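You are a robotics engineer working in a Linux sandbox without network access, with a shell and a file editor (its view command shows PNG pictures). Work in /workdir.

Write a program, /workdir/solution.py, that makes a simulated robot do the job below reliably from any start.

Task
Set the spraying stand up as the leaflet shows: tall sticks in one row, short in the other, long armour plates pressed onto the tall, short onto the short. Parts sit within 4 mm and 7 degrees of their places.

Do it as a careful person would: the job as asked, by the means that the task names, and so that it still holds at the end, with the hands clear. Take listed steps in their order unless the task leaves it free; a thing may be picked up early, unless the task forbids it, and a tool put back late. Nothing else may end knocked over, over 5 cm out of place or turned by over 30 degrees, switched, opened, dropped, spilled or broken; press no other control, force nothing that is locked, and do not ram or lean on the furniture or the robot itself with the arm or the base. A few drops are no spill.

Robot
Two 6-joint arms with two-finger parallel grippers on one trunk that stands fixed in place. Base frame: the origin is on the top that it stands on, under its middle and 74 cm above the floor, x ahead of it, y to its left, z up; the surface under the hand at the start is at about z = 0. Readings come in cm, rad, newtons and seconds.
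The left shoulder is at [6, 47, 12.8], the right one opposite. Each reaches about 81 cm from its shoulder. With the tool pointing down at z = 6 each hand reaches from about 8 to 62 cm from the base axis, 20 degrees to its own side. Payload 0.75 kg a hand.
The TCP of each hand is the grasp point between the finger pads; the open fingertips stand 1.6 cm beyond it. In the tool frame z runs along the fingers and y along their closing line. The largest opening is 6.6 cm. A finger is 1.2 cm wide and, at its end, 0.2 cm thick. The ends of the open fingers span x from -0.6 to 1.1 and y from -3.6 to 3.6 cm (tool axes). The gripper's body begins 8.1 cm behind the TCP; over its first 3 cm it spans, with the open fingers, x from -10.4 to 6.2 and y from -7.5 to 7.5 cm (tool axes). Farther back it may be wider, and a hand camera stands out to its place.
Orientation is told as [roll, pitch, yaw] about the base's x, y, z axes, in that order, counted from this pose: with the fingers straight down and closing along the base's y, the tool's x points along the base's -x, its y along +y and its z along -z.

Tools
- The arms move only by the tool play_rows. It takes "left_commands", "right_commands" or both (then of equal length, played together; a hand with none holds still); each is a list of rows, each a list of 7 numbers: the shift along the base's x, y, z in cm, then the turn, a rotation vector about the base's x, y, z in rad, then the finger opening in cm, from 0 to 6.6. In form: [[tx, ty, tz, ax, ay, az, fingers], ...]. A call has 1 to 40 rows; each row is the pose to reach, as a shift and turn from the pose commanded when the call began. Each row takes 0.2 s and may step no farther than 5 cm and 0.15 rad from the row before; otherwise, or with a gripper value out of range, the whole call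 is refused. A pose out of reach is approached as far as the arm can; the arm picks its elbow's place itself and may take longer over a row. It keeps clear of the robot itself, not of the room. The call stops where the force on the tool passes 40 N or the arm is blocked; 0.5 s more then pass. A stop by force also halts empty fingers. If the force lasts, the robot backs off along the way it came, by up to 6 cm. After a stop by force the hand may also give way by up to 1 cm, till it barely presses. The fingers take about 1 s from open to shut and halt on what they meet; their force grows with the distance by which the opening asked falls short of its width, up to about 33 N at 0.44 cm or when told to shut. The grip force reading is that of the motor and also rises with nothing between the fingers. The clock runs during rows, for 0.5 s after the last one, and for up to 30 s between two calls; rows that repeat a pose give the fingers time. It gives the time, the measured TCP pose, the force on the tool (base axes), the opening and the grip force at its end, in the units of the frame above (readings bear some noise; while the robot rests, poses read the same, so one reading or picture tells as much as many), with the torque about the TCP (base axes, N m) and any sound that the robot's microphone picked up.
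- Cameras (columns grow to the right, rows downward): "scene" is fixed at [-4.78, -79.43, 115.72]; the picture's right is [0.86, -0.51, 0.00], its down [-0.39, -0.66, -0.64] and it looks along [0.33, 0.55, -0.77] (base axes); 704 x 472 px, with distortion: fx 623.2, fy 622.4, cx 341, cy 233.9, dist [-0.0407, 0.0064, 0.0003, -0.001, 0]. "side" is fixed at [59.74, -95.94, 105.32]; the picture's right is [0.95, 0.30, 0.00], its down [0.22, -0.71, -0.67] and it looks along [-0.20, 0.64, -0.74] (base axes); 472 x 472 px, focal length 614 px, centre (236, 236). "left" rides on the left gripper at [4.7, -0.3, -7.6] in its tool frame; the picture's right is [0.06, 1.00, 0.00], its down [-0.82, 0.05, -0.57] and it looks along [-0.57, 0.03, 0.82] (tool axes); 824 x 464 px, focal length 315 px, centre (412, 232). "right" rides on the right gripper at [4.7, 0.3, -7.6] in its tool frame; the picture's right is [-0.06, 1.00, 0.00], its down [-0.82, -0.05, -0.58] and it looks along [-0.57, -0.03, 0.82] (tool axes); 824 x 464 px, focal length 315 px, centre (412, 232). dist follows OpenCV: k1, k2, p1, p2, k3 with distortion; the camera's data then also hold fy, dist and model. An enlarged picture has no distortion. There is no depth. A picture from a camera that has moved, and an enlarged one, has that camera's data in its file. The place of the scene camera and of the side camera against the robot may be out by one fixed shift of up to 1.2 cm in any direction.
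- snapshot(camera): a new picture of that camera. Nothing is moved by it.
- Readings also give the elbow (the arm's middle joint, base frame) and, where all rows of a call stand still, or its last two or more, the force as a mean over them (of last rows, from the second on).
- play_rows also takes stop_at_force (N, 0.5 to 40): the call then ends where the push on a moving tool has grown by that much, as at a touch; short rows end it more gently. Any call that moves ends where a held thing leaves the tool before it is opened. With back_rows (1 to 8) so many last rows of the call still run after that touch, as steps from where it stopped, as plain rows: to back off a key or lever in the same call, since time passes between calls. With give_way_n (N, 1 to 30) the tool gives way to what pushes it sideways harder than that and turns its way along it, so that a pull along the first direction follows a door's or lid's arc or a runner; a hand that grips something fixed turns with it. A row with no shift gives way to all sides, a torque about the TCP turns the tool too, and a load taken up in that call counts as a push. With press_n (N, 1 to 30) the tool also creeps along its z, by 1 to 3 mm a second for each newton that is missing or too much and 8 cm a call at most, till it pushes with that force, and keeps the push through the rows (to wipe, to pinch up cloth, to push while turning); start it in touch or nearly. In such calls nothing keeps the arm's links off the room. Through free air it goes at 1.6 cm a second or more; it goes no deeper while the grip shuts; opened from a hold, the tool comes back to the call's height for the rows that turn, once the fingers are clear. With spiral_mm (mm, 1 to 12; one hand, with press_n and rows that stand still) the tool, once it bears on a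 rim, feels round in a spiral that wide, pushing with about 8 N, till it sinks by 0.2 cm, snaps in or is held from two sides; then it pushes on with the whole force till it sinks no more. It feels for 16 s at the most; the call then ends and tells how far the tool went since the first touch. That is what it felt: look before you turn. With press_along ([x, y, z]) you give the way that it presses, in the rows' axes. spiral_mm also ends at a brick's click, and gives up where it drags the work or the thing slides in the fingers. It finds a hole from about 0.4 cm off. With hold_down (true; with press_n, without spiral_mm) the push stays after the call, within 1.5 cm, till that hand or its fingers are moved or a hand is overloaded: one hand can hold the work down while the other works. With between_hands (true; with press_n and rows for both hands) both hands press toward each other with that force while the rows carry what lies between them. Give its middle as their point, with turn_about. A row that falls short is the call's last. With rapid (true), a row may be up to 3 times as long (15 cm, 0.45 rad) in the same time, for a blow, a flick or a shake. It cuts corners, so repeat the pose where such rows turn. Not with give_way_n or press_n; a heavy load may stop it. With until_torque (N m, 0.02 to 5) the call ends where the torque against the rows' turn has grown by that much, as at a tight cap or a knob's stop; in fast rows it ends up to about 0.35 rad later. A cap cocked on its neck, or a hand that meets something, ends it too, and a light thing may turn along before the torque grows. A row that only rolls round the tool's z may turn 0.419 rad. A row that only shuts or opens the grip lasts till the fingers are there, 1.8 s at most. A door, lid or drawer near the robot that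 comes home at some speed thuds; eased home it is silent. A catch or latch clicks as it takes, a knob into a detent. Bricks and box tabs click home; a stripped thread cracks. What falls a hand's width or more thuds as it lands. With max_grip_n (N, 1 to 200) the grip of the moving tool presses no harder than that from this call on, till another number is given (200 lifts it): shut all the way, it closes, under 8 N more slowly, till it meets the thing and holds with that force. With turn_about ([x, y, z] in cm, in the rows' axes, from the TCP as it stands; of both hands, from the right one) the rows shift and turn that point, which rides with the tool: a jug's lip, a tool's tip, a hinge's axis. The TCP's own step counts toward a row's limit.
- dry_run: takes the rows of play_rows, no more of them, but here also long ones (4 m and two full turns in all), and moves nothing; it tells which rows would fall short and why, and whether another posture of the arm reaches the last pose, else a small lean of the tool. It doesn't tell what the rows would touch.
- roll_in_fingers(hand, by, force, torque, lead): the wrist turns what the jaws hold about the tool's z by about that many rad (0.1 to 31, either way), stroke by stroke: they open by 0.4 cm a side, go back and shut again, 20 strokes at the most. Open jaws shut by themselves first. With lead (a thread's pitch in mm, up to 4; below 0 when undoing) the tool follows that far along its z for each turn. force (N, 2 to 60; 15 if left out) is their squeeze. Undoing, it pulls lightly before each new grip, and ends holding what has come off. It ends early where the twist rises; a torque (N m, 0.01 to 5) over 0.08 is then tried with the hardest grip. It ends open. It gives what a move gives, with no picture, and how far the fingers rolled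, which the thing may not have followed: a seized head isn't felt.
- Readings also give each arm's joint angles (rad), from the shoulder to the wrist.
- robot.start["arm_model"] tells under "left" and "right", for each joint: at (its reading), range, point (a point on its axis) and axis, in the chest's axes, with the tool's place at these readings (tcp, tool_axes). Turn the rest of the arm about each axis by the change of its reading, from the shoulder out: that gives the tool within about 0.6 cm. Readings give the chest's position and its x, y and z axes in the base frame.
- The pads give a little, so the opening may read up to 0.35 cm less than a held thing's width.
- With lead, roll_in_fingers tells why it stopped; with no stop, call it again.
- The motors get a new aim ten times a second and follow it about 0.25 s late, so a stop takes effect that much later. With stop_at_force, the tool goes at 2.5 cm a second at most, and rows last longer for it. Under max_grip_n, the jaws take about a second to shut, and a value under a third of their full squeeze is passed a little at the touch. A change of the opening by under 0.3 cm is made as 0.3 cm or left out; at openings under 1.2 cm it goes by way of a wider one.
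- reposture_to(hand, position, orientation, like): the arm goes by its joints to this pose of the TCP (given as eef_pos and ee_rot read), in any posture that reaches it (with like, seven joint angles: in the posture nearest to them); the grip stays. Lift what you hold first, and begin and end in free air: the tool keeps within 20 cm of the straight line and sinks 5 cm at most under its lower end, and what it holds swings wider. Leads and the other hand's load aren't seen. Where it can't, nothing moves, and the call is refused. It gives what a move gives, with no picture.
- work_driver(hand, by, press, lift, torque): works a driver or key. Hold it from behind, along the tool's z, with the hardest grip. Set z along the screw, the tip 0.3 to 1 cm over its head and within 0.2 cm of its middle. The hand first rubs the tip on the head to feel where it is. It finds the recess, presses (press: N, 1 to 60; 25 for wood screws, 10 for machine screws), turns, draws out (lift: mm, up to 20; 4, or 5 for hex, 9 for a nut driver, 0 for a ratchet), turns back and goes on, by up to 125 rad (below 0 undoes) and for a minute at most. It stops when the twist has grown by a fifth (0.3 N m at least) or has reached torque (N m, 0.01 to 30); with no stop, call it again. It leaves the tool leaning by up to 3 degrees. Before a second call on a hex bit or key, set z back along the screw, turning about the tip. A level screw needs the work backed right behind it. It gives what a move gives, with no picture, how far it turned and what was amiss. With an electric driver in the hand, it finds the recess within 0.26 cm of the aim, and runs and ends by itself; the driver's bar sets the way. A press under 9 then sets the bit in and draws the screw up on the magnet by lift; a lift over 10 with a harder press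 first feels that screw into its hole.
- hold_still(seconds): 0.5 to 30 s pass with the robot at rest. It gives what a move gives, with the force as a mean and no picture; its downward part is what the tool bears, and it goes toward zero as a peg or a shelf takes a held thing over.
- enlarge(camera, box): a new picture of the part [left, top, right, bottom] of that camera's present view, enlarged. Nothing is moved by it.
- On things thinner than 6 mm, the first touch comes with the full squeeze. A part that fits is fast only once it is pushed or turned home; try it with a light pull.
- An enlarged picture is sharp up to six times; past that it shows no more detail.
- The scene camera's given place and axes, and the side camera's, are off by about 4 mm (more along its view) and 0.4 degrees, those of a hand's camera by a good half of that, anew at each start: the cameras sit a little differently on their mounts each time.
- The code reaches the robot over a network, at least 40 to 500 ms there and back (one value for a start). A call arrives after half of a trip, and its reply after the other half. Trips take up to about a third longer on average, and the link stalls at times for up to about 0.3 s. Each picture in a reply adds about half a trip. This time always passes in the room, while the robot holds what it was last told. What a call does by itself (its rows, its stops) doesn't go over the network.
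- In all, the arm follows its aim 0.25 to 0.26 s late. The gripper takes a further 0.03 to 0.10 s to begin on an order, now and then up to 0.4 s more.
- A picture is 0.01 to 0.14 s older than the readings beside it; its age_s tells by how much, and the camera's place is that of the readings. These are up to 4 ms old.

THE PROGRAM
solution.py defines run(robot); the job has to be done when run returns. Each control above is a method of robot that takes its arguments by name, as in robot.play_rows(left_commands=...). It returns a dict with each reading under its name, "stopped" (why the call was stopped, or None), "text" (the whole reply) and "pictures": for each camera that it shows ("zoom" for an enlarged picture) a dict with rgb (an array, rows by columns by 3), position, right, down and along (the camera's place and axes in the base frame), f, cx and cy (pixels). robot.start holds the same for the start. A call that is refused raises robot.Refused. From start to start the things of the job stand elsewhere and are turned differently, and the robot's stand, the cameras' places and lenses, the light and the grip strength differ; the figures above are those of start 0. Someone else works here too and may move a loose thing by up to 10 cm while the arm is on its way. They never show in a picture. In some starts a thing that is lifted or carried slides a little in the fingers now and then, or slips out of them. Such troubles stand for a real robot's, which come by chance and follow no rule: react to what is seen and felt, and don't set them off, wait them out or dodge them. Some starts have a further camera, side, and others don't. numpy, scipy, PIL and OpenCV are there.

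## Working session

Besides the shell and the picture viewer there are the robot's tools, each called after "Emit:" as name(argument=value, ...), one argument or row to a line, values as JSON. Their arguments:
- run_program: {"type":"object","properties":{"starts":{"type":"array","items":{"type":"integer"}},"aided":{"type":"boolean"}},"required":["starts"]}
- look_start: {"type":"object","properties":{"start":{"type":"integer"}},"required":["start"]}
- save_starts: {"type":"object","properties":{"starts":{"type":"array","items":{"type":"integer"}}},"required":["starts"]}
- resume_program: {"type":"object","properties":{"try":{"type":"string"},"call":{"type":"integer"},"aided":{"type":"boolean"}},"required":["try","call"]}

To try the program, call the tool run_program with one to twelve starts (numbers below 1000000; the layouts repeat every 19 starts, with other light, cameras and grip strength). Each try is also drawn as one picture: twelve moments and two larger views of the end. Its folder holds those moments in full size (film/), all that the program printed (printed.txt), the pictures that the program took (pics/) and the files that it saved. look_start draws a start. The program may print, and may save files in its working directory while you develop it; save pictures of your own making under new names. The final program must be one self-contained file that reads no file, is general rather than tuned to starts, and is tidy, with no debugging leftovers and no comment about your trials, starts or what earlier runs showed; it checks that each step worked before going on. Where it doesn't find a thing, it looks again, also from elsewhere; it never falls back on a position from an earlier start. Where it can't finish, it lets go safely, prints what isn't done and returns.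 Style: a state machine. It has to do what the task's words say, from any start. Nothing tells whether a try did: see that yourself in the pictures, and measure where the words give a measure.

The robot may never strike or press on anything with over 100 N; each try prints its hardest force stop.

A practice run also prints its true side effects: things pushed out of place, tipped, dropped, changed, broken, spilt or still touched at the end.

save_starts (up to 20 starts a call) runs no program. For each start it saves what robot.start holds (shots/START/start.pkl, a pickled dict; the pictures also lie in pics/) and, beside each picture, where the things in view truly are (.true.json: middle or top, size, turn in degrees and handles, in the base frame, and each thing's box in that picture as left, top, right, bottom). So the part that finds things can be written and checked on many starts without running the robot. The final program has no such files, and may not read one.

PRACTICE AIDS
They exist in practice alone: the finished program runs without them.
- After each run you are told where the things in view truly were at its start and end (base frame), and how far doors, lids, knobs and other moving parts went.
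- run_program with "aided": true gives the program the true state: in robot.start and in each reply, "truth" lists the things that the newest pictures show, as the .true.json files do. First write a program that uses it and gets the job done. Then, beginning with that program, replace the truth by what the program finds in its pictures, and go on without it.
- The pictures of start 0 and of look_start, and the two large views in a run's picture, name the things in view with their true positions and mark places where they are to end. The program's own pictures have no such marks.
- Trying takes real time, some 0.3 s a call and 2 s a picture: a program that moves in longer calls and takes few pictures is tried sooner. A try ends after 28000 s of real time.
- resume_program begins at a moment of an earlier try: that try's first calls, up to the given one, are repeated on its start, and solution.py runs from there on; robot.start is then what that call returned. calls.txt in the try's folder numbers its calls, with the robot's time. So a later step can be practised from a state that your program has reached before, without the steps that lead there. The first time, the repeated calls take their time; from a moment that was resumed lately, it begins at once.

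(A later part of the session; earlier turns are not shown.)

Emit:
run_program(
  starts=[124,125,126,127,128,129,130,131,132,133,134,135],
)

```text
start 124: the program ran to its end; ended at 845 s after 527 calls; force stops 0; side effects: none; picture: runs/038_start124/film.png
truly, at the start (base frame, cm): tall painting stick middle [44.0, 19.0, 6.1], turned -90.0 degrees; tall painting stick middle [44.0, 24.0, 6.1], turned -90.0 degrees; tall painting stick middle [44.0, 29.0, 6.1], turned -90.0 degrees; tall painting stick middle [44.0, 34.0, 6.1], turned -90.0 degrees; short painting stick middle [44.0, -19.0, 4.6], turned -90.0 degrees; short painting stick middle [44.0, -24.0, 4.6], turned -90.0 degrees; short painting stick middle [44.0, -29.0, 4.6], turned -90.0 degrees; short painting stick middle [44.0, -34.0, 4.6], turned -90.0 degrees; long bent armour plate middle [38.9, 18.4, 1.5], turned 8.0 degrees; long bent armour plate middle [52.1, 38.3, 1.0], turned 120.0 degrees; long bent armour plate middle [23.5, 34.3, 1.5], turned 123.0 degrees; long bent armour plate middle [26.0, -2.2, 1.5], turned 62.0 degrees; short bent armour plate middle [35.6, -20.1, 1.5], turned 171.0 degrees; short bent armour plate middle [33.7, -34.8, 1.5], turned -155.0 degrees; short bent armour plate middle [24.1, -20.1, 1.5], turned 17.0 degrees; short bent armour plate middle [27.5, -34.1, 1.5], turned 45.0 degrees
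truly, at the end (base frame, cm): tall painting stick middle [44.3, -8.1, 6.5], turned -180.0 degrees; tall painting stick middle [44.2, 2.7, 6.5], turned -75.0 degrees; tall painting stick middle [44.2, 8.2, 6.5], turned -105.0 degrees; tall painting stick middle [44.3, -2.7, 6.5], turned -121.0 degrees; short painting stick middle [38.8, 8.1, 5.0], turned -29.0 degrees; short painting stick middle [38.9, -8.1, 5.0], turned -106.0 degrees; short painting stick middle [38.9, -2.7, 5.0], turned -115.0 degrees; short painting stick middle [38.8, 2.7, 5.0], turned -120.0 degrees; long bent armour plate middle [44.3, -8.1, 11.2], turned -89.0 degrees; long bent armour plate middle [44.2, 8.2, 11.2], turned 90.0 degrees; long bent armour plate middle [44.2, 2.7, 11.2], turned -89.0 degrees; long bent armour plate middle [44.3, -2.7, 11.2], turned 90.0 degrees; short bent armour plate middle [38.8, 8.1, 8.2], turned -90.0 degrees; short bent armour plate middle [38.8, 2.7, 8.2], turned -89.0 degrees; short bent armour plate middle [38.9, -8.1, 8.2], turned 90.0 degrees; short bent armour plate middle [38.9, -2.7, 8.2], turned 90.0 degrees
The stand is set up.

start 125: the program ran to its end; ended at 1147 s after 573 calls; force stops 0; side effects: none; picture: runs/038_start125/film.png
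truly, at the start (base frame, cm): tall painting stick middle [44.0, 19.0, 6.1], turned -90.0 degrees; tall painting stick middle [44.0, 24.0, 6.1], turned -90.0 degrees; tall painting stick middle [44.0, 29.0, 6.1], turned -90.0 degrees; tall painting stick middle [44.0, 34.0, 6.1], turned -90.0 degrees; short painting stick middle [44.0, -19.0, 4.6], turned -90.0 degrees; short painting stick middle [44.0, -24.0, 4.6], turned -90.0 degrees; short painting stick middle [44.0, -29.0, 4.6], turned -90.0 degrees; short painting stick middle [44.0, -34.0, 4.6], turned -90.0 degrees; long bent armour plate middle [38.9, 16.7, 1.5], turned 84.0 degrees; long bent armour plate middle [51.8, 37.8, 1.2], turned 149.0 degrees; long bent armour plate middle [19.1, -1.1, 1.2], turned -6.0 degrees; long bent armour plate middle [23.1, 23.8, 1.5], turned -173.0 degrees; short bent armour plate middle [43.6, -14.0, 1.5], turned 171.0 degrees; short bent armour plate middle [43.7, -38.4, 1.5], turned -47.0 degrees; short bent armour plate middle [19.2, -7.3, 0.9], turned 74.0 degrees; short bent armour plate middle [24.3, -31.3, 1.5], turned -177.0 degrees
truly, at the end (base frame, cm): tall painting stick middle [44.3, -8.0, 6.5], turned -165.0 degrees; tall painting stick middle [44.1, 8.2, 6.5], turned -104.0 degrees; tall painting stick middle [44.2, 2.8, 6.5], turned -90.0 degrees; tall painting stick middle [44.2, -2.7, 6.5], turned -133.0 degrees; short painting stick middle [38.8, 2.7, 5.0], turned -119.0 degrees; short painting stick middle [38.7, 8.1, 5.0], turned -43.0 degrees; short painting stick middle [38.8, -8.1, 5.0], turned -103.0 degrees; short painting stick middle [38.8, -2.7, 5.0], turned -118.0 degrees; long bent armour plate middle [44.2, 2.8, 11.2], turned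 91.0 degrees; long bent armour plate middle [44.1, 8.2, 11.2], turned 91.0 degrees; long bent armour plate middle [44.2, -2.7, 11.2], turned -90.0 degrees; long bent armour plate middle [44.3, -8.0, 11.2], turned 89.0 degrees; short bent armour plate middle [38.8, 2.7, 8.2], turned 90.0 degrees; short bent armour plate middle [38.8, -2.7, 8.2], turned -90.0 degrees; short bent armour plate middle [38.8, -8.1, 8.2], turned 89.0 degrees; short bent armour plate middle [38.7, 8.1, 8.2], turned -89.0 degrees
Could not close the fingers on the part: the long plate is not where it was
The stand is set up.

start 126: the program ran to its end; ended at 2002 s after 954 calls; force stops 1, the hardest at 42 N; side effects: none; picture: runs/038_start126/film.png
truly, at the start (base frame, cm): tall painting stick middle [39.0, 19.0, 6.1], turned -90.0 degrees; tall painting stick middle [39.0, 24.0, 6.1], turned -90.0 degrees; tall painting stick middle [39.0, 29.0, 6.1], turned -90.0 degrees; tall painting stick middle [39.0, 34.0, 6.1], turned -90.0 degrees; short painting stick middle [39.0, -19.0, 4.6], turned -90.0 degrees; short painting stick middle [39.0, -24.0, 4.6], turned -90.0 degrees; short painting stick middle [39.0, -29.0, 4.6], turned -90.0 degrees; short painting stick middle [39.0, -34.0, 4.6], turned -90.0 degrees; long bent armour plate middle [33.8, 15.4, 1.5], turned 25.0 degrees; long bent armour plate middle [46.6, 41.2, 0.7], turned -90.0 degrees; long bent armour plate middle [14.5, -3.3, 1.2], turned 44.0 degrees; long bent armour plate middle [8.5, 14.0, 0.7], turned -43.0 degrees; short bent armour plate middle [44.2, -18.7, 1.5], turned 24.0 degrees; short bent armour plate middle [35.1, -29.5, 1.5], turned -151.0 degrees; short bent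 armour plate middle [20.1, -9.8, 1.5], turned 131.0 degrees; short bent armour plate middle [18.8, -33.8, 1.5], turned 110.0 degrees
truly, at the end (base frame, cm): tall painting stick middle [39.3, -8.2, 6.5], turned -163.0 degrees; tall painting stick middle [39.2, 8.0, 6.5], turned -105.0 degrees; tall painting stick middle [39.3, 2.6, 6.5], turned -90.0 degrees; tall painting stick middle [39.3, -2.8, 6.5], turned -123.0 degrees; short painting stick middle [33.9, 8.0, 5.0], turned 18.0 degrees; short painting stick middle [33.9, 2.6, 5.0], turned 124.0 degrees; short painting stick middle [33.9, -8.2, 5.0], turned 130.0 degrees; short painting stick middle [33.9, -2.8, 5.0], turned -65.0 degrees; long bent armour plate middle [39.2, 8.0, 11.2], turned 89.0 degrees; long bent armour plate middle [39.3, 2.6, 11.2], turned 92.0 degrees; long bent armour plate middle [39.3, -2.8, 11.2], turned -91.0 degrees; long bent armour plate middle [39.3, -8.2, 11.2], turned -89.0 degrees; short bent armour plate middle [33.9, 2.6, 8.2], turned 89.0 degrees; short bent armour plate middle [33.9, -8.2, 8.2], turned -90.0 degrees; short bent armour plate middle [33.9, 8.0, 8.2], turned 90.0 degrees; short bent armour plate middle [33.9, -2.8, 8.2], turned -91.0 degrees
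Could not press a plate onto its stick: the short plate finds no stick under it
Could not hover over the part and measure it: the short plate does not show where it was
Could not hover over the part and measure it: the short plate does not show where it was
Could not press a plate onto its stick: the short plate finds no stick under it
Could not hover over the part and measure it: the short plate does not show where it was
Could not hover over the part and measure it: the short plate does not show where it was
Could not hover over the part and measure it: the short stick does not show where it was
Could not decide which part goes where next: no short stick is in sight and in reach
Could not hover over the part and measure it: the short stick does not show where it was
Could not decide which part goes where next: no short stick is in sight and in reach
Could not decide which part goes where next: no short plate is in sight and in reach
Could not press a stiff plate home with the shut fingers: the left arm was stopped: stopped in row 3 (left hand): the force on the tool passed its limit at 42 N (the readings are from after the stop); the commanded pose is now the measured one
Not done: short plate 3

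start 127: the program ran to its end; ended at 1041 s after 518 calls; force stops 0; side effects: none; picture: runs/038_start127/film.png
truly, at the start (base frame, cm): tall painting stick middle [39.0, 19.0, 6.1], turned -90.0 degrees; tall painting stick middle [39.0, 24.0, 6.1], turned -90.0 degrees; tall painting stick middle [39.0, 29.0, 6.1], turned -90.0 degrees; tall painting stick middle [39.0, 34.0, 6.1], turned -90.0 degrees; short painting stick middle [39.0, -19.0, 4.6], turned -90.0 degrees; short painting stick middle [39.0, -24.0, 4.6], turned -90.0 degrees; short painting stick middle [39.0, -29.0, 4.6], turned -90.0 degrees; short painting stick middle [39.0, -34.0, 4.6], turned -90.0 degrees; long bent armour plate middle [27.9, 10.2, 1.5], turned -90.0 degrees; long bent armour plate middle [28.8, 39.3, 1.5], turned 61.0 degrees; long bent armour plate middle [18.5, 19.4, 1.5], turned 12.0 degrees; long bent armour plate middle [19.4, 3.2, 1.5], turned 47.0 degrees; short bent armour plate middle [43.4, -14.7, 1.5], turned -16.0 degrees; short bent armour plate middle [37.0, -39.1, 1.5], turned -68.0 degrees; short bent armour plate middle [23.6, -7.4, 1.5], turned -124.0 degrees; short bent armour plate middle [15.9, -29.8, 1.5], turned 150.0 degrees
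truly, at the end (base frame, cm): tall painting stick middle [39.1, 8.1, 6.5], turned -103.0 degrees; tall painting stick middle [39.2, -2.7, 6.5], turned -74.0 degrees; tall painting stick middle [39.2, 2.7, 6.5], turned -105.0 degrees; tall painting stick middle [39.3, -8.1, 6.5], turned -105.0 degrees; short painting stick middle [33.7, 8.0, 5.0], turned -150.0 degrees; short painting stick middle [33.8, -8.2, 5.0], turned -104.0 degrees; short painting stick middle [33.8, -2.8, 5.0], turned -119.0 degrees; short painting stick middle [33.8, 2.6, 5.0], turned -120.0 degrees; long bent armour plate middle [39.1, 8.1, 11.2], turned -89.0 degrees; long bent armour plate middle [39.2, -2.7, 11.2], turned 91.0 degrees; long bent armour plate middle [39.3, -8.1, 11.2], turned 91.0 degrees; long bent armour plate middle [39.2, 2.7, 11.2], turned 90.0 degrees; short bent armour plate middle [33.8, -2.8, 8.2], turned -90.0 degrees; short bent armour plate middle [33.8, 2.6, 8.2], turned -89.0 degrees; short bent armour plate middle [33.7, 8.0, 8.2], turned -89.0 degrees; short bent armour plate middle [33.8, -8.2, 8.2], turned 91.0 degrees
Could not line the part up just above its place: the long plate does not come over its place
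The stand is set up.

start 128: the program ran to its end; ended at 951 s after 544 calls; force stops 0; side effects: none; picture: runs/038_start128/film.png
truly, at the start (base frame, cm): tall painting stick middle [44.0, 19.0, 6.1], turned -90.0 degrees; tall painting stick middle [44.0, 24.0, 6.1], turned -90.0 degrees; tall painting stick middle [44.0, 29.0, 6.1], turned -90.0 degrees; tall painting stick middle [44.0, 34.0, 6.1], turned -90.0 degrees; short painting stick middle [44.0, -19.0, 4.6], turned -90.0 degrees; short painting stick middle [44.0, -24.0, 4.6], turned -90.0 degrees; short painting stick middle [44.0, -29.0, 4.6], turned -90.0 degrees; short painting stick middle [44.0, -34.0, 4.6], turned -90.0 degrees; long bent armour plate middle [49.6, 12.0, 1.5], turned 90.0 degrees; long bent armour plate middle [37.4, 39.1, 1.5], turned -25.0 degrees; long bent armour plate middle [23.0, -9.2, 1.5], turned 20.0 degrees; long bent armour plate middle [27.6, 30.4, 1.5], turned 125.0 degrees; short bent armour plate middle [43.5, -14.8, 1.5], turned 19.0 degrees; short bent armour plate middle [39.3, -39.3, 1.5], turned -106.0 degrees; short bent armour plate middle [21.1, -2.0, 1.5], turned 168.0 degrees; short bent armour plate middle [14.7, -22.1, 0.7], turned 167.0 degrees
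truly, at the end (base frame, cm): tall painting stick middle [44.2, -8.1, 6.5], turned -179.0 degrees; tall painting stick middle [44.2, 8.1, 6.5], turned -104.0 degrees; tall painting stick middle [44.2, 2.7, 6.5], turned -92.0 degrees; tall painting stick middle [44.2, -2.7, 6.5], turned -120.0 degrees; short painting stick middle [38.8, 8.1, 5.0], turned -28.0 degrees; short painting stick middle [38.8, -8.1, 5.0], turned -103.0 degrees; short painting stick middle [38.8, 2.7, 5.0], turned -112.0 degrees; short painting stick middle [38.8, -2.8, 5.0], turned -119.0 degrees; long bent armour plate middle [44.2, 8.1, 11.2], turned 92.0 degrees; long bent armour plate middle [44.2, -8.1, 11.2], turned -91.0 degrees; long bent armour plate middle [44.2, -2.7, 11.2], turned -91.0 degrees; long bent armour plate middle [44.2, 2.7, 11.2], turned -89.0 degrees; short bent armour plate middle [38.8, -8.1, 8.2], turned -89.0 degrees; short bent armour plate middle [38.8, -2.8, 8.2], turned -90.0 degrees; short bent armour plate middle [38.8, 2.7, 8.2], turned 90.0 degrees; short bent armour plate middle [38.8, 8.1, 8.2], turned -89.0 degrees
The stand is set up.

start 129: the program ran to its end; ended at 906 s after 508 calls; force stops 0; side effects: none; picture: runs/038_start129/film.png
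truly, at the start (base frame, cm): tall painting stick middle [44.0, 14.0, 6.1], turned -90.0 degrees; tall painting stick middle [44.0, 19.0, 6.1], turned -90.0 degrees; tall painting stick middle [44.0, 24.0, 6.1], turned -90.0 degrees; tall painting stick middle [44.0, 29.0, 6.1], turned -90.0 degrees; short painting stick middle [44.0, -24.0, 4.6], turned -90.0 degrees; short painting stick middle [44.0, -29.0, 4.6], turned -90.0 degrees; short painting stick middle [44.0, -34.0, 4.6], turned -90.0 degrees; short painting stick middle [44.0, -39.0, 4.6], turned -90.0 degrees; long bent armour plate middle [50.2, 14.8, 1.5], turned 157.0 degrees; long bent armour plate middle [48.8, 23.2, 1.5], turned 69.0 degrees; long bent armour plate middle [27.3, -16.2, 1.5], turned -99.0 degrees; long bent armour plate middle [14.9, 11.4, 0.7], turned 29.0 degrees; short bent armour plate middle [32.2, -19.4, 1.5], turned 68.0 degrees; short bent armour plate middle [40.8, -29.5, 1.5], turned -111.0 degrees; short bent armour plate middle [14.3, -4.5, 0.7], turned -17.0 degrees; short bent armour plate middle [17.1, -30.2, 0.7], turned 35.0 degrees
truly, at the end (base frame, cm): tall painting stick middle [44.2, -13.1, 6.5], turned 178.0 degrees; tall painting stick middle [44.2, -7.7, 6.5], turned -170.0 degrees; tall painting stick middle [44.1, 3.1, 6.5], turned -106.0 degrees; tall painting stick middle [44.2, -2.3, 6.5], turned -108.0 degrees; short painting stick middle [38.7, 3.1, 5.0], turned -44.0 degrees; short painting stick middle [38.9, -13.1, 5.0], turned -105.0 degrees; short painting stick middle [38.8, -7.7, 5.0], turned -119.0 degrees; short painting stick middle [38.8, -2.4, 5.0], turned -111.0 degrees; long bent armour plate middle [44.1, 3.1, 11.2],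 turned 91.0 degrees; long bent armour plate middle [44.2, -7.7, 11.2], turned -90.0 degrees; long bent armour plate middle [44.2, -2.3, 11.2], turned 89.0 degrees; long bent armour plate middle [44.2, -13.1, 11.2], turned 90.0 degrees; short bent armour plate middle [38.8, -7.7, 8.2], turned 90.0 degrees; short bent armour plate middle [38.9, -13.1, 8.2], turned 90.0 degrees; short bent armour plate middle [38.7, 3.1, 8.2], turned -90.0 degrees; short bent armour plate middle [38.8, -2.4, 8.2], turned -90.0 degrees
Could not close the fingers on the part: the short plate is not where it was
The stand is set up.

start 130: the program ran to its end; ended at 1228 s after 707 calls; force stops 0; side effects: none; picture: runs/038_start130/film.png
truly, at the start (base frame, cm): tall painting stick middle [44.0, 14.0, 6.1], turned -90.0 degrees; tall painting stick middle [44.0, 19.0, 6.1], turned -90.0 degrees; tall painting stick middle [44.0, 24.0, 6.1], turned -90.0 degrees; tall painting stick middle [44.0, 29.0, 6.1], turned -90.0 degrees; short painting stick middle [44.0, -24.0, 4.6], turned -90.0 degrees; short painting stick middle [44.0, -29.0, 4.6], turned -90.0 degrees; short painting stick middle [44.0, -34.0, 4.6], turned -90.0 degrees; short painting stick middle [44.0, -39.0, 4.6], turned -90.0 degrees; long bent armour plate middle [31.2, -2.1, 1.5], turned 13.0 degrees; long bent armour plate middle [30.1, 32.7, 1.5], turned 161.0 degrees; long bent armour plate middle [18.1, -14.3, 0.7], turned 177.0 degrees; long bent armour plate middle [27.2, -7.0, 1.5], turned -142.0 degrees; short bent armour plate middle [32.6, -16.5, 1.5], turned 142.0 degrees; short bent armour plate middle [50.4, -42.9, 1.5], turned -17.0 degrees; short bent armour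 plate middle [21.1, -0.9, 1.5], turned -41.0 degrees; short bent armour plate middle [20.0, -34.3, 1.3], turned -54.0 degrees
truly, at the end (base frame, cm): tall painting stick middle [44.2, -13.2, 6.5], turned -144.0 degrees; tall painting stick middle [44.2, -7.8, 6.5], turned -172.0 degrees; tall painting stick middle [44.2, 3.0, 6.5], turned -106.0 degrees; tall painting stick middle [44.2, -2.4, 6.5], turned -113.0 degrees; short painting stick middle [38.8, 3.0, 5.0], turned -53.0 degrees; short painting stick middle [38.8, -13.2, 5.0], turned -99.0 degrees; short painting stick middle [38.8, -7.8, 5.0], turned -118.0 degrees; short painting stick middle [38.8, -2.4, 5.0], turned -118.0 degrees; long bent armour plate middle [44.2, 3.0, 11.2], turned -89.0 degrees; long bent armour plate middle [44.2, -7.8, 11.2], turned 90.0 degrees; long bent armour plate middle [44.2, -13.2, 11.2], turned -91.0 degrees; long bent armour plate middle [44.2, -2.4, 11.2], turned -90.0 degrees; short bent armour plate middle [38.8, -7.8, 8.2], turned 90.0 degrees; short bent armour plate middle [38.8, -2.4, 8.2], turned 90.0 degrees; short bent armour plate middle [38.8, 3.0, 8.2], turned -91.0 degrees; short bent armour plate middle [38.8, -13.2, 8.2], turned 93.0 degrees
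Could not press a plate onto its stick: the right arm was stopped: stopped in row 4 (right hand): the held thing left the tool; the commanded pose is now the measured one
Could not line the part up just above its place: the tall stick does not come over its place
Could not line the part up just above its place: the short plate does not come over its place
The stand is set up.

start 131: the program ran to its end; ended at 1067 s after 490 calls; force stops 0; side effects: none; picture: runs/038_start131/film.png
truly, at the start (base frame, cm): tall painting stick middle [44.0, 9.0, 6.1], turned -90.0 degrees; tall painting stick middle [44.0, 14.0, 6.1], turned -90.0 degrees; tall painting stick middle [44.0, 19.0, 6.1], turned -90.0 degrees; tall painting stick middle [44.0, 24.0, 6.1], turned -90.0 degrees; short painting stick middle [44.0, -29.0, 4.6], turned -90.0 degrees; short painting stick middle [44.0, -34.0, 4.6], turned -90.0 degrees; short painting stick middle [44.0, -39.0, 4.6], turned -90.0 degrees; short painting stick middle [44.0, -44.0, 4.6], turned -90.0 degrees; long bent armour plate middle [35.1, 10.7, 1.5], turned 46.0 degrees; long bent armour plate middle [39.8, 20.8, 1.5], turned 168.0 degrees; long bent armour plate middle [24.7, -1.9, 1.5], turned -89.0 degrees; long bent armour plate middle [30.0, -12.5, 1.5], turned 22.0 degrees; short bent armour plate middle [47.7, -26.6, 1.5], turned 128.0 degrees; short bent armour plate middle [35.3, -47.0, 1.5], turned 169.0 degrees; short bent armour plate middle [19.5, -16.3, 1.1], turned -171.0 degrees; short bent armour plate middle [23.6, -40.6, 1.5], turned 172.0 degrees
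truly, at the end (base frame, cm): tall painting stick middle [44.3, -18.1, 6.5], turned -125.0 degrees; tall painting stick middle [44.3, -12.7, 6.5], turned -164.0 degrees; tall painting stick middle [44.3, -7.3, 6.5], turned 180.0 degrees; tall painting stick middle [44.2, -1.9, 6.5], turned -120.0 degrees; short painting stick middle [38.9, -18.1, 5.0], turned -83.0 degrees; short painting stick middle [38.9, -12.7, 5.0], turned -124.0 degrees; short painting stick middle [38.9, -7.3, 5.0], turned -119.0 degrees; short painting stick middle [38.8, -1.9, 5.0], turned -96.0 degrees; long bent armour plate middle [44.2, -1.9, 11.2], turned 90.0 degrees; long bent armour plate middle [44.3, -12.7, 11.2], turned -90.0 degrees; long bent armour plate middle [44.3, -7.3, 11.2], turned -90.0 degrees; long bent armour plate middle [44.3, -18.1, 11.2], turned 91.0 degrees; short bent armour plate middle [38.9, -18.1, 8.2], turned 91.0 degrees; short bent armour plate middle [38.8, -1.9, 8.2], turned -89.0 degrees; short bent armour plate middle [38.9, -7.3, 8.2], turned 91.0 degrees; short bent armour plate middle [38.9, -12.7, 8.2], turned -90.0 degrees
The stand is set up.

start 132: the program ran to its end; ended at 981 s after 561 calls; force stops 0; side effects: none; picture: runs/038_start132/film.png
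truly, at the start (base frame, cm): tall painting stick middle [44.0, 19.0, 6.1], turned -90.0 degrees; tall painting stick middle [44.0, 24.0, 6.1], turned -90.0 degrees; tall painting stick middle [44.0, 29.0, 6.1], turned -90.0 degrees; tall painting stick middle [44.0, 34.0, 6.1], turned -90.0 degrees; short painting stick middle [44.0, -19.0, 4.6], turned -90.0 degrees; short painting stick middle [44.0, -24.0, 4.6], turned -90.0 degrees; short painting stick middle [44.0, -29.0, 4.6], turned -90.0 degrees; short painting stick middle [44.0, -34.0, 4.6], turned -90.0 degrees; long bent armour plate middle [31.5, 20.9, 1.5], turned -11.0 degrees; long bent armour plate middle [40.1, 25.7, 1.5], turned -93.0 degrees; long bent armour plate middle [14.6, -4.9, 0.7], turned 108.0 degrees; long bent armour plate middle [13.3, 5.8, 0.7], turned 149.0 degrees; short bent armour plate middle [38.7, 15.9, 1.5], turned 17.0 degrees; short bent armour plate middle [32.9, -30.7, 1.5], turned 11.0 degrees; short bent armour plate middle [25.5, -0.5, 1.5], turned 59.0 degrees; short bent armour plate middle [19.9, -27.7, 1.3], turned 147.0 degrees
truly, at the end (base frame, cm): tall painting stick middle [44.3, -8.0, 6.5], turned 162.0 degrees; tall painting stick middle [44.1, 8.2, 6.5], turned -38.0 degrees; tall painting stick middle [44.2, -2.6, 6.5], turned -134.0 degrees; short painting stick middle [38.7, 8.2, 5.0], turned -32.0 degrees; short painting stick middle [38.9, -8.0, 5.0], turned -100.0 degrees; short painting stick middle [38.8, -2.7, 5.0], turned -119.0 degrees; short painting stick middle [38.8, 2.8, 5.0], turned -106.0 degrees; long bent armour plate middle [44.2, 2.8, 11.2], turned 90.0 degrees; long bent armour plate middle [44.3, -8.0, 11.2], turned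 90.0 degrees; long bent armour plate middle [44.1, 8.2, 11.2], turned 91.0 degrees; long bent armour plate middle [44.2, -2.6, 11.2], turned 91.0 degrees; short bent armour plate middle [38.8, 2.8, 8.2], turned -89.0 degrees; short bent armour plate middle [38.7, 8.2, 8.2], turned 92.0 degrees; short bent armour plate middle [38.8, -2.7, 8.2], turned 91.0 degrees; short bent armour plate middle [38.9, -8.0, 8.2], turned 91.0 degrees; duster middle [23.1, -66.2, 1.6], its own corners [[17.3, -72.6, 0.1], [13.3, -65.4, 0.3], [31.8, -64.3, 0.1], [29.7, -73.1, 0.1]], 27% lying open
Could not press a plate onto its stick: the long plate does not go onto its pin
Could not hover over the part and measure it: the short plate does not show where it was
The stand is set up.

start 133: the program ran to its end; ended at 934 s after 517 calls; force stops 0; side effects: none; picture: runs/038_start133/film.png
truly, at the start (base frame, cm): tall painting stick middle [44.0, 9.0, 6.1], turned -90.0 degrees; tall painting stick middle [44.0, 14.0, 6.1], turned -90.0 degrees; tall painting stick middle [44.0, 19.0, 6.1], turned -90.0 degrees; tall painting stick middle [44.0, 24.0, 6.1], turned -90.0 degrees; short painting stick middle [44.0, -29.0, 4.6], turned -90.0 degrees; short painting stick middle [44.0, -34.0, 4.6], turned -90.0 degrees; short painting stick middle [44.0, -39.0, 4.6], turned -90.0 degrees; short painting stick middle [44.0, -44.0, 4.6], turned -90.0 degrees; long bent armour plate middle [35.1, 4.6, 1.5], turned -14.0 degrees; long bent armour plate middle [48.5, 31.5, 1.0], turned -19.0 degrees; long bent armour plate middle [15.6, -7.0, 0.7], turned -141.0 degrees; long bent armour plate middle [25.6, 23.4, 1.5], turned 119.0 degrees; short bent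 armour plate middle [38.7, -24.5, 1.5], turned 83.0 degrees; short bent armour plate middle [46.2, -48.2, 1.5], turned 133.0 degrees; short bent armour plate middle [23.2, -6.7, 1.5], turned 99.0 degrees; short bent armour plate middle [27.6, -32.7, 1.5], turned 81.0 degrees
truly, at the end (base frame, cm): tall painting stick middle [44.3, -18.1, 6.5], turned -149.0 degrees; tall painting stick middle [44.2, -12.7, 6.5], turned -174.0 degrees; tall painting stick middle [44.2, -7.3, 6.5], turned -164.0 degrees; tall painting stick middle [44.1, -1.9, 6.5], turned -119.0 degrees; short painting stick middle [38.9, -18.1, 5.0], turned -90.0 degrees; short painting stick middle [38.8, -12.7, 5.0], turned -120.0 degrees; short painting stick middle [38.8, -7.3, 5.0], turned -116.0 degrees; short painting stick middle [38.8, -1.9, 5.0], turned -68.0 degrees; long bent armour plate middle [44.2, -7.3, 11.2], turned 91.0 degrees; long bent armour plate middle [44.3, -18.1, 11.2], turned -90.0 degrees; long bent armour plate middle [44.1, -1.9, 11.2], turned 90.0 degrees; long bent armour plate middle [44.2, -12.7, 11.2], turned 90.0 degrees; short bent armour plate middle [38.8, -7.3, 8.2], turned 91.0 degrees; short bent armour plate middle [38.9, -18.1, 8.2], turned -90.0 degrees; short bent armour plate middle [38.8, -1.9, 8.2], turned 90.0 degrees; short bent armour plate middle [38.8, -12.7, 8.2], turned 90.0 degrees
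Could not hover over the part and measure it: the long plate does not show where it was
The stand is set up.

start 134: the program ran to its end; ended at 921 s after 506 calls; force stops 0; side effects: none; picture: runs/038_start134/film.png
truly, at the start (base frame, cm): tall painting stick middle [44.0, 14.0, 6.1], turned -90.0 degrees; tall painting stick middle [44.0, 19.0, 6.1], turned -90.0 degrees; tall painting stick middle [44.0, 24.0, 6.1], turned -90.0 degrees; tall painting stick middle [44.0, 29.0, 6.1], turned -90.0 degrees; short painting stick middle [44.0, -24.0, 4.6], turned -90.0 degrees; short painting stick middle [44.0, -29.0, 4.6], turned -90.0 degrees; short painting stick middle [44.0, -34.0, 4.6], turned -90.0 degrees; short painting stick middle [44.0, -39.0, 4.6], turned -90.0 degrees; long bent armour plate middle [39.4, 10.6, 1.5], turned -24.0 degrees; long bent armour plate middle [36.6, 22.6, 1.5], turned -140.0 degrees; long bent armour plate middle [19.0, -15.4, 1.1], turned -20.0 degrees; long bent armour plate middle [29.9, 9.1, 1.5], turned 1.0 degrees; short bent armour plate middle [40.9, -22.0, 1.5], turned 89.0 degrees; short bent armour plate middle [30.9, -42.6, 1.5], turned -150.0 degrees; short bent armour plate middle [23.4, -22.9, 1.5], turned -75.0 degrees; short bent armour plate middle [23.0, -36.0, 1.5], turned 30.0 degrees
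truly, at the end (base frame, cm): tall painting stick middle [44.2, -13.0, 6.5], turned -157.0 degrees; tall painting stick middle [44.2, -7.6, 6.5], turned -168.0 degrees; tall painting stick middle [44.1, 3.1, 6.5], turned -104.0 degrees; tall painting stick middle [44.1, -2.2, 6.5], turned -130.0 degrees; short painting stick middle [38.8, -2.3, 5.0], turned -105.0 degrees; short painting stick middle [38.8, 3.2, 5.0], turned -62.0 degrees; short painting stick middle [38.8, -13.1, 5.0], turned -93.0 degrees; short painting stick middle [38.7, -7.7, 5.0], turned -122.0 degrees; long bent armour plate middle [44.2, -13.0, 11.2], turned -91.0 degrees; long bent armour plate middle [44.1, -2.2, 11.2], turned 89.0 degrees; long bent armour plate middle [44.2, -7.6, 11.2], turned -90.0 degrees; long bent armour plate middle [44.1, 3.1, 11.2], turned 89.0 degrees; short bent armour plate middle [38.7, -7.7, 8.2], turned 90.0 degrees; short bent armour plate middle [38.8, 3.2, 8.2], turned -92.0 degrees; short bent armour plate middle [38.8, -2.3, 8.2], turned -92.0 degrees; short bent armour plate middle [38.8, -13.1, 8.2], turned 90.0 degrees
Could not close the fingers on the part: the long plate is not where it was
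Could not hover over the part and measure it: the long plate does not show where it was
The stand is set up.

start 135: the program ran to its end; ended at 1104 s after 547 calls; force stops 0; side effects: none; picture: runs/038_start135/film.png
truly, at the start (base frame, cm): tall painting stick middle [44.0, 14.0, 6.1], turned -90.0 degrees; tall painting stick middle [44.0, 19.0, 6.1], turned -90.0 degrees; tall painting stick middle [44.0, 24.0, 6.1], turned -90.0 degrees; tall painting stick middle [44.0, 29.0, 6.1], turned -90.0 degrees; short painting stick middle [44.0, -24.0, 4.6], turned -90.0 degrees; short painting stick middle [44.0, -29.0, 4.6], turned -90.0 degrees; short painting stick middle [44.0, -34.0, 4.6], turned -90.0 degrees; short painting stick middle [44.0, -39.0, 4.6], turned -90.0 degrees; long bent armour plate middle [31.5, 5.7, 1.5], turned -90.0 degrees; long bent armour plate middle [42.5, 36.6, 1.0], turned 13.0 degrees; long bent armour plate middle [25.2, 26.9, 1.5], turned -85.0 degrees; long bent armour plate middle [21.2, 9.3, 1.5], turned 76.0 degrees; short bent armour plate middle [46.3, -19.3, 1.5], turned -40.0 degrees; short bent armour plate middle [51.9, -45.4, 0.7], turned 114.0 degrees; short bent armour plate middle [24.2, -7.6, 1.5], turned -27.0 degrees; short bent armour plate middle [17.2, -32.3, 0.7], turned -89.0 degrees
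truly, at the end (base frame, cm): tall painting stick middle [44.2, -13.1, 6.5], turned 179.0 degrees; tall painting stick middle [44.2, -7.8, 6.5], turned -161.0 degrees; tall painting stick middle [44.1, 3.1, 6.5], turned -74.0 degrees; tall painting stick middle [44.1, -2.3, 6.5], turned -104.0 degrees; short painting stick middle [38.7, 3.0, 5.0], turned -37.0 degrees; short painting stick middle [38.8, -13.2, 5.0], turned -103.0 degrees; short painting stick middle [38.8, -7.8, 5.0], turned -120.0 degrees; short painting stick middle [38.7, -2.3, 5.0], turned -120.0 degrees; long bent armour plate middle [44.2, -7.8, 11.2], turned -90.0 degrees; long bent armour plate middle [44.2, -13.1, 11.2], turned 90.0 degrees; long bent armour plate middle [44.1, 3.1, 11.2], turned 90.0 degrees; long bent armour plate middle [44.1, -2.3, 11.2], turned 89.0 degrees; short bent armour plate middle [38.8, -13.2, 8.2], turned -91.0 degrees; short bent armour plate middle [38.7, 3.0, 8.2], turned -90.0 degrees; short bent armour plate middle [38.7, -2.3, 8.2], turned -90.0 degrees; short bent armour plate middle [38.8, -7.8, 8.2], turned 91.0 degrees
Could not press a stiff plate home with the shut fingers: the fingers do not come over the long plate
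The stand is set up.
```

View /workdir/runs/038_start126/film.png

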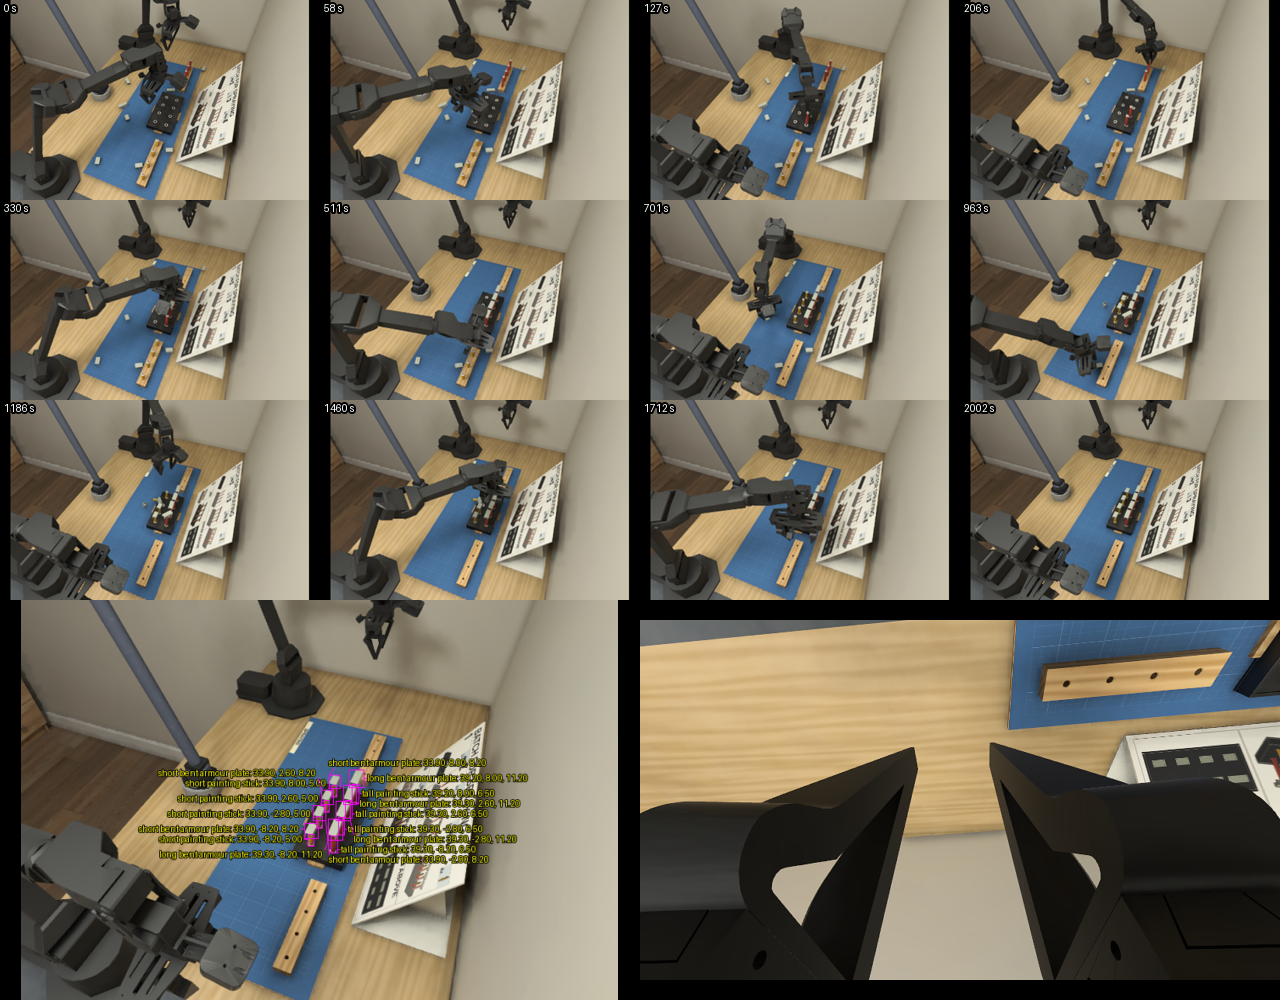

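View /workdir/runs/038_start132/film.png

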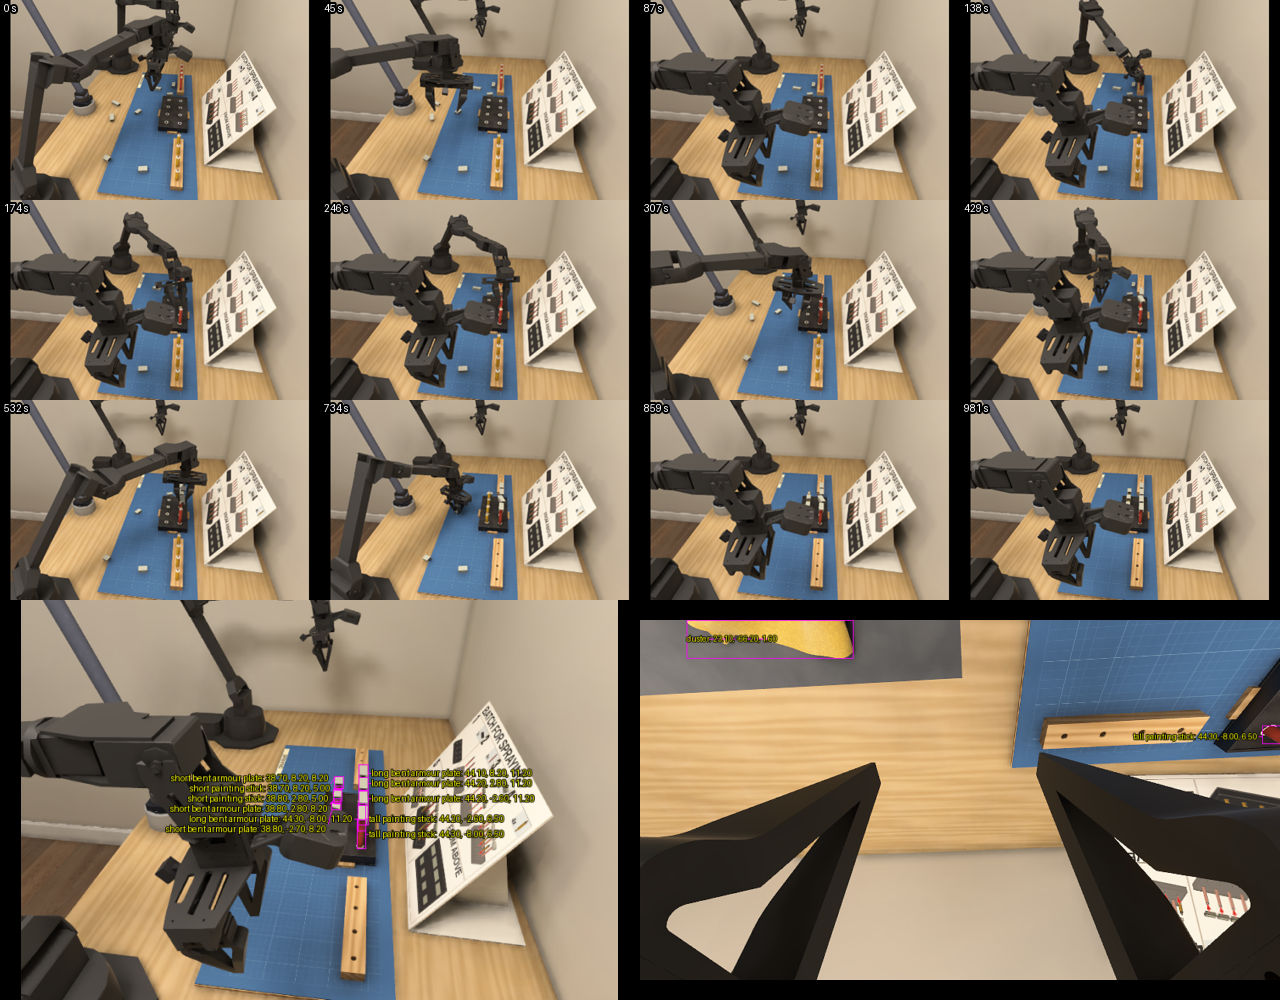

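```bash
cd /workdir; ls runs/038_start126; ls runs/038_start126/pics | wc -l; head -c 1500 runs/038_start126/calls.txt; echo; grep -n -i "snap\|stopp\|thud" runs/038_start126/calls.txt | cut -c1-220 | head -50; df -h /workdir | tail -1
```

```text
calls.txt
film
film.png
pics
printed.txt
solution.py
528
1 4.8 s play_rows
2 8.6 s play_rows
3 9.2 s snapshot
4 13.5 s play_rows
5 13.8 s snapshot
6 18.1 s play_rows
7 21.4 s play_rows
8 21.7 s snapshot
9 26.3 s play_rows
10 26.6 s snapshot
11 29.3 s play_rows
12 29.6 s snapshot
13 33.6 s play_rows
14 33.9 s snapshot
15 36.6 s play_rows
16 40.7 s play_rows
17 41.0 s snapshot
18 45.4 s play_rows
19 45.6 s snapshot
20 49.8 s play_rows
21 53.1 s play_rows
22 53.4 s snapshot
23 58.1 s play_rows
24 58.3 s snapshot
25 60.9 s play_rows
26 61.2 s snapshot
27 65.3 s play_rows
28 65.6 s snapshot
29 98.3 s play_rows
30 102.3 s play_rows
31 102.7 s snapshot
32 105.9 s play_rows
33 106.2 s snapshot
34 108.9 s play_rows
35 110.2 s play_rows
36 112.0 s play_rows
37 114.2 s play_rows
38 115.6 s play_rows
39 118.0 s play_rows
40 118.3 s snapshot
41 123.5 s play_rows
42 123.8 s snapshot
43 127.1 s play_rows
44 127.4 s snapshot
45 129.3 s play_rows
46 130.6 s play_rows
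47 130.9 s snapshot
48 133.1 s play_rows
49 134.5 s play_rows
50 134.7 s snapshot
51 136.5 s play_rows
52 137.9 s play_rows
53 140.3 s play_rows
54 142.7 s play_rows
55 143.0 s snapshot
56 149.1 s play_rows
57 149.5 s snapshot
58 153.0 s play_rows
59 153.3 s snapshot
60 156.0 s play_rows
61 157.8 s play_rows
62 159.9 s play_rows
63 161.4 s play_rows
64 163.4 s play_rows
65 163.7 s snapshot
66 168.7 s play_rows
67 168.9 s snapshot
68 172.4 s play_rows
69 172.7 s snapshot
70 174.5 s play_rows
71 175.9 s play_rows
72 177.3 s play_rows
73 177.7 s snapshot
74 179.8 s play_rows
75 181.8 s pl
3:3 9.2 s snapshot
5:5 13.8 s snapshot
8:8 21.7 s snapshot
10:10 26.6 s snapshot
12:12 29.6 s snapshot
14:14 33.9 s snapshot
17:17 41.0 s snapshot
19:19 45.6 s snapshot
22:22 53.4 s snapshot
24:24 58.3 s snapshot
26:26 61.2 s snapshot
28:28 65.6 s snapshot
31:31 102.7 s snapshot
33:33 106.2 s snapshot
40:40 118.3 s snapshot
42:42 123.8 s snapshot
44:44 127.4 s snapshot
47:47 130.9 s snapshot
50:50 134.7 s snapshot
55:55 143.0 s snapshot
57:57 149.5 s snapshot
59:59 153.3 s snapshot
65:65 163.7 s snapshot
67:67 168.9 s snapshot
69:69 172.7 s snapshot
73:73 177.7 s snapshot
77:77 184.5 s snapshot
79:79 191.3 s snapshot
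81:81 194.1 s snapshot
88:88 206.2 s snapshot
90:90 210.8 s snapshot
92:92 214.5 s snapshot
96:96 219.5 s snapshot
101:101 227.1 s snapshot
103:103 232.8 s snapshot
105:105 236.7 s snapshot
113:113 249.7 s snapshot
115:115 253.3 s snapshot
118:118 258.4 s snapshot
121:121 262.3 s snapshot
126:126 270.6 s snapshot
129:129 282.0 s snapshot
131:131 290.2 s snapshot
135:135 300.8 s snapshot
138:138 308.2 s snapshot
141:141 314.0 s snapshot
143:143 316.1 s snapshot
152:152 329.8 s snapshot
155:155 340.0 s snapshot
157:157 343.3 s snapshot
/dev/vda        252G   16G   66G  20% /
```

```bash
cd /workdir; cat runs/038_start126/printed.txt | cut -c1-200; ls runs/038_start126/pics | grep png | tr '\n' ' ' | cut -c1-6000; cat dev/u2.py; cat dev/dbg.py; cat dev/stop.py
```

```text
Could not press a plate onto its stick: the short plate finds no stick under it
Could not hover over the part and measure it: the short plate does not show where it was
Could not hover over the part and measure it: the short plate does not show where it was
Could not press a plate onto its stick: the short plate finds no stick under it
Could not hover over the part and measure it: the short plate does not show where it was
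Could not hover over the part and measure it: the short plate does not show where it was
Could not hover over the part and measure it: the short stick does not show where it was
Could not decide which part goes where next: no short stick is in sight and in reach
Could not hover over the part and measure it: the short stick does not show where it was
Could not decide which part goes where next: no short stick is in sight and in reach
Could not decide which part goes where next: no short plate is in sight and in reach
Could not press a stiff plate home with the shut fingers: the left arm was stopped: stopped in row 3 (left hand): the force on the tool passed its limit at 42 N (the readings are from after the stop);
Not done: short plate 3
000_left.png 000_right.png 000_scene.png 000_side.png 004_left.png 006_left.png 011_left.png 013_left.png 016_left.png 019_left.png 023_right.png 025_right.png 029_right.png 032_right.png 034_right.png 037_right.png 041_left.png 044_left.png 053_left.png 055_left.png 058_left.png 061_left.png 065_left.png 071_left.png 073_left.png 076_left.png 083_left.png 085_left.png 088_left.png 092_left.png 097_left.png 099_left.png 1002_left.png 1004_left.png 1011_left.png 1013_left.png 1015_left.png 102_left.png 110_left.png 112_left.png 114_left.png 119_left.png 124_left.png 127_left.png 129_left.png 138_left.png 140_left.png 143_left.png 147_left.png 152_left.png 156_right.png 158_right.png 163_right.png 166_right.png 170_right.png 172_right.png 182_right.png 185_right.png 187_right.png 192_right.png 194_right.png 199_right.png 214_right.png 218_left.png 220_left.png 226_left.png 229_left.png 233_left.png 235_left.png 251_left.png 255_left.png 257_left.png 262_left.png 264_left.png 269_left.png 281_left.png 285_right.png 287_right.png 294_right.png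 297_right.png 301_right.png 304_right.png 307_right.png 312_right.png 314_right.png 316_right.png 324_right.png 326_right.png 328_right.png 331_right.png 335_right.png 338_right.png 340_right.png 346_right.png 348_right.png 350_right.png 353_right.png 358_right.png 360_right.png 362_right.png 370_right.png 373_right.png 376_right.png 379_right.png 383_right.png 387_left.png 389_left.png 397_left.png 399_left.png 405_left.png 415_left.png 425_left.png 427_left.png 433_left.png 435_left.png 439_right.png 441_right.png 446_right.png 448_right.png 452_right.png 456_right.png 471_right.png 473_right.png 475_right.png 479_right.png 483_right.png 487_right.png 498_right.png 502_left.png 504_left.png 508_left.png 510_left.png 512_left.png 514_left.png 517_left.png 519_left.png 522_right.png 525_right.png 529_right.png 531_right.png 533_right.png 535_right.png 542_right.png 548_right.png 550_right.png 554_right.png 569_right.png 571_right.png 573_right.png 576_left.png 578_left.png 586_left.png 589_left.png 594_left.png 597_right.png 599_right.png 604_right.png 608_right.png 611_right.png 613_right.png 616_right.png 620_right.png 623_right.png 625_right.png 628_right.png 630_right.png 632_right.png 636_left.png 640_right.png 642_right.png 644_right.png 647_right.png 649_right.png 653_right.png 656_right.png 663_right.png 667_left.png 669_left.png 676_left.png 679_left.png 688_left.png 690_left.png 693_left.png 702_left.png 704_left.png 709_left.png 718_left.png 720_left.png 723_right.png 730_right.png 733_right.png 744_right.png 747_left.png 754_left.png 756_left.png 760_right.png 770_right.png 773_right.png 775_right.png 777_right.png 779_right.png 781_right.png 783_right.png 785_right.png 787_right.png 789_right.png 791_right.png 793_right.png 795_right.png 797_right.png 802_left.png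 804_left.png 809_right.png 811_right.png 813_right.png 815_right.png 817_right.png 821_left.png 823_left.png 826_right.png 829_left.png 831_left.png 835_right.png 838_right.png 840_right.png 843_left.png 845_left.png 847_left.png 849_left.png 851_left.png 853_left.png 855_left.png 857_left.png 861_right.png 863_right.png 866_right.png 871_left.png 875_right.png 877_right.png 881_left.png 883_left.png 885_left.png 888_right.png 891_left.png 894_right.png 896_right.png 898_right.png 900_right.png 909_right.png 911_right.png 914_right.png 916_right.png 920_right.png 925_right.png 927_right.png 931_left.png 949_left.png 951_left.png 967_left.png 969_left.png 984_left.png 986_left.png 992_left.png 994_left.png 
from lv import *
C=pickle.load(open(f'/workdir/runs/{sys.argv[1]}/calls.pkl','rb'));lo,hi=int(sys.argv[2]),int(sys.argv[3]);P=np.array(eval(sys.argv[4]));R=float(sys.argv[5]) if len(sys.argv)>5 else 1.5;last=set()
for i in range(lo,hi):
    f,k,r=C[i];h='left' if 'left_commands' in k else 'right'
    s=set((t['name'][0]+t['name'].split()[-1][0],*t['centre'],t['tilt'],t['yaw']) for t in r.get('truth') or [] if np.linalg.norm(np.array(t['centre'][:2])-P)<R)
    if f=='play_rows':print(i,h[0],*(r.get(h+k,'') for k in('_eef_pos','_force','_opening')),r.get('heard',''),(r['stopped'] or '')[:20],sorted(s-last))
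    else: print(i,f,r.get('heard',''))
    last=s


import pickle,time,traceback,builtins
np.set_printoptions(precision=2,suppress=True,linewidth=200)
class Spy:
    def __init__(s,robot): s.r=robot; s.calls=[]; s.start=robot.start; s.Refused=robot.Refused; s.last=robot.start
    def __getattr__(s,n):
        f=getattr(s.r,n)
        def g(**k):
            r=f(**k); s.last=r; s.calls.append((n,k,{a:b for a,b in r.items() if a not in('pictures','text')})); return r
        return g
class DevJob(Job):
    STOP=None
    def __init__(s,robot):
        super().__init__(robot);s.log=[];s.f=open('trace.txt','w');s.state=None;s.t0=time.time()
    def note(s,*a): builtins.print(*a,file=s.f,flush=True)
    def step(s,state):
        s.state=state;t=time.process_time();n=len(s.robot.calls)
        new=super().step(state)
        x=''
        if state is State.CHOOSE and new is State.APPROACH:
            l=s.leg;x=f'{l.arm.name} {l.part.kind.name} {l.part.centre} z{l.part.T[:3,2]} w{l.width} -> {l.place.mount[1] if l.place.mount else l.place.T[:3,3]} cost {l.cost:.1f} z{(l.part.T@l.grasp)[:3,2]}'
        if state in(State.ORIENT,State.SEARCH) and s.world: x=str([s.world.missing(k) for k in STEPS])
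        if s.hold and hasattr(s.hold,'fit'): x+=f' hold {s.hold.T[:3,3]} found {s.hold.fit.found:.2f} seen {s.hold.fit.seen:.2f} miss {np.array(s.miss())}'
        if state is State.CHECK and s.place.mount in s.world.mounted: x=str(offset(s.world.seat(*s.place.mount),s.world.mounted[s.place.mount].T)*[1,1,1,57,57,57])+str(s.world.mounted[s.place.mount].home)
        s.note(f"{state.name}>{new.name} call {n}-{len(s.robot.calls)} look {len(s.log)} t {s.robot.last.get('t')} cpu {time.process_time()-t:.1f} {x}")
        if s.STOP and s.STOP(s): return State.FINISH
        return new
    def look(s):
        v=super().look();w=s.world;h=s.hold
        s.log.append(dict(state=s.state.name,call=len(s.robot.calls),arm=s.arm.name,T=v.T,tool=v.tool,q=s.arm.q,opening=s.arm.opening,marks=v.marks,stand=w.calibration.stand,mat=w.mat,bal=s.balance[s.arm.name],
            racks={k.name:r for k,r in w.racks.items()},leaflet=w.leaflet,loose=[(p.kind.name,p.T) for p in w.loose],mounted=[(k.name,i) for k,i in w.mounted],hold=h and (h.kind.name,h.T,h.width),
            target=s.leg and (s.leg.part.kind.name,s.leg.part.T),truth=s.robot.last.get('truth'),x=w.calibration.x.copy()))
        return v
def run(robot):
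    global print
    job=DevJob(Spy(robot));count=[0]
    def print(*a):
        job.note('##',*a)
        if isinstance(a[0],str) and a[0].startswith(('Could','Not','The')):
            count[0]+=1
            if count[0]<4 or not a[0].startswith('Could'): builtins.print(str(a[0]).split(': ',1)[-1][:70])
    try: job.run()
    except Exception: builtins.print(traceback.format_exc()[-700:]);job.note(traceback.format_exc())
    finally:
        pickle.dump(job.log,open('log.pkl','wb'));pickle.dump(job.robot.calls,open('calls.pkl','wb'));job.f.close()
        builtins.print('real',round(time.time()-job.t0),'cpu',round(time.process_time()),'troubles',job.troubles)
Job.MAX_TROUBLES=12
```

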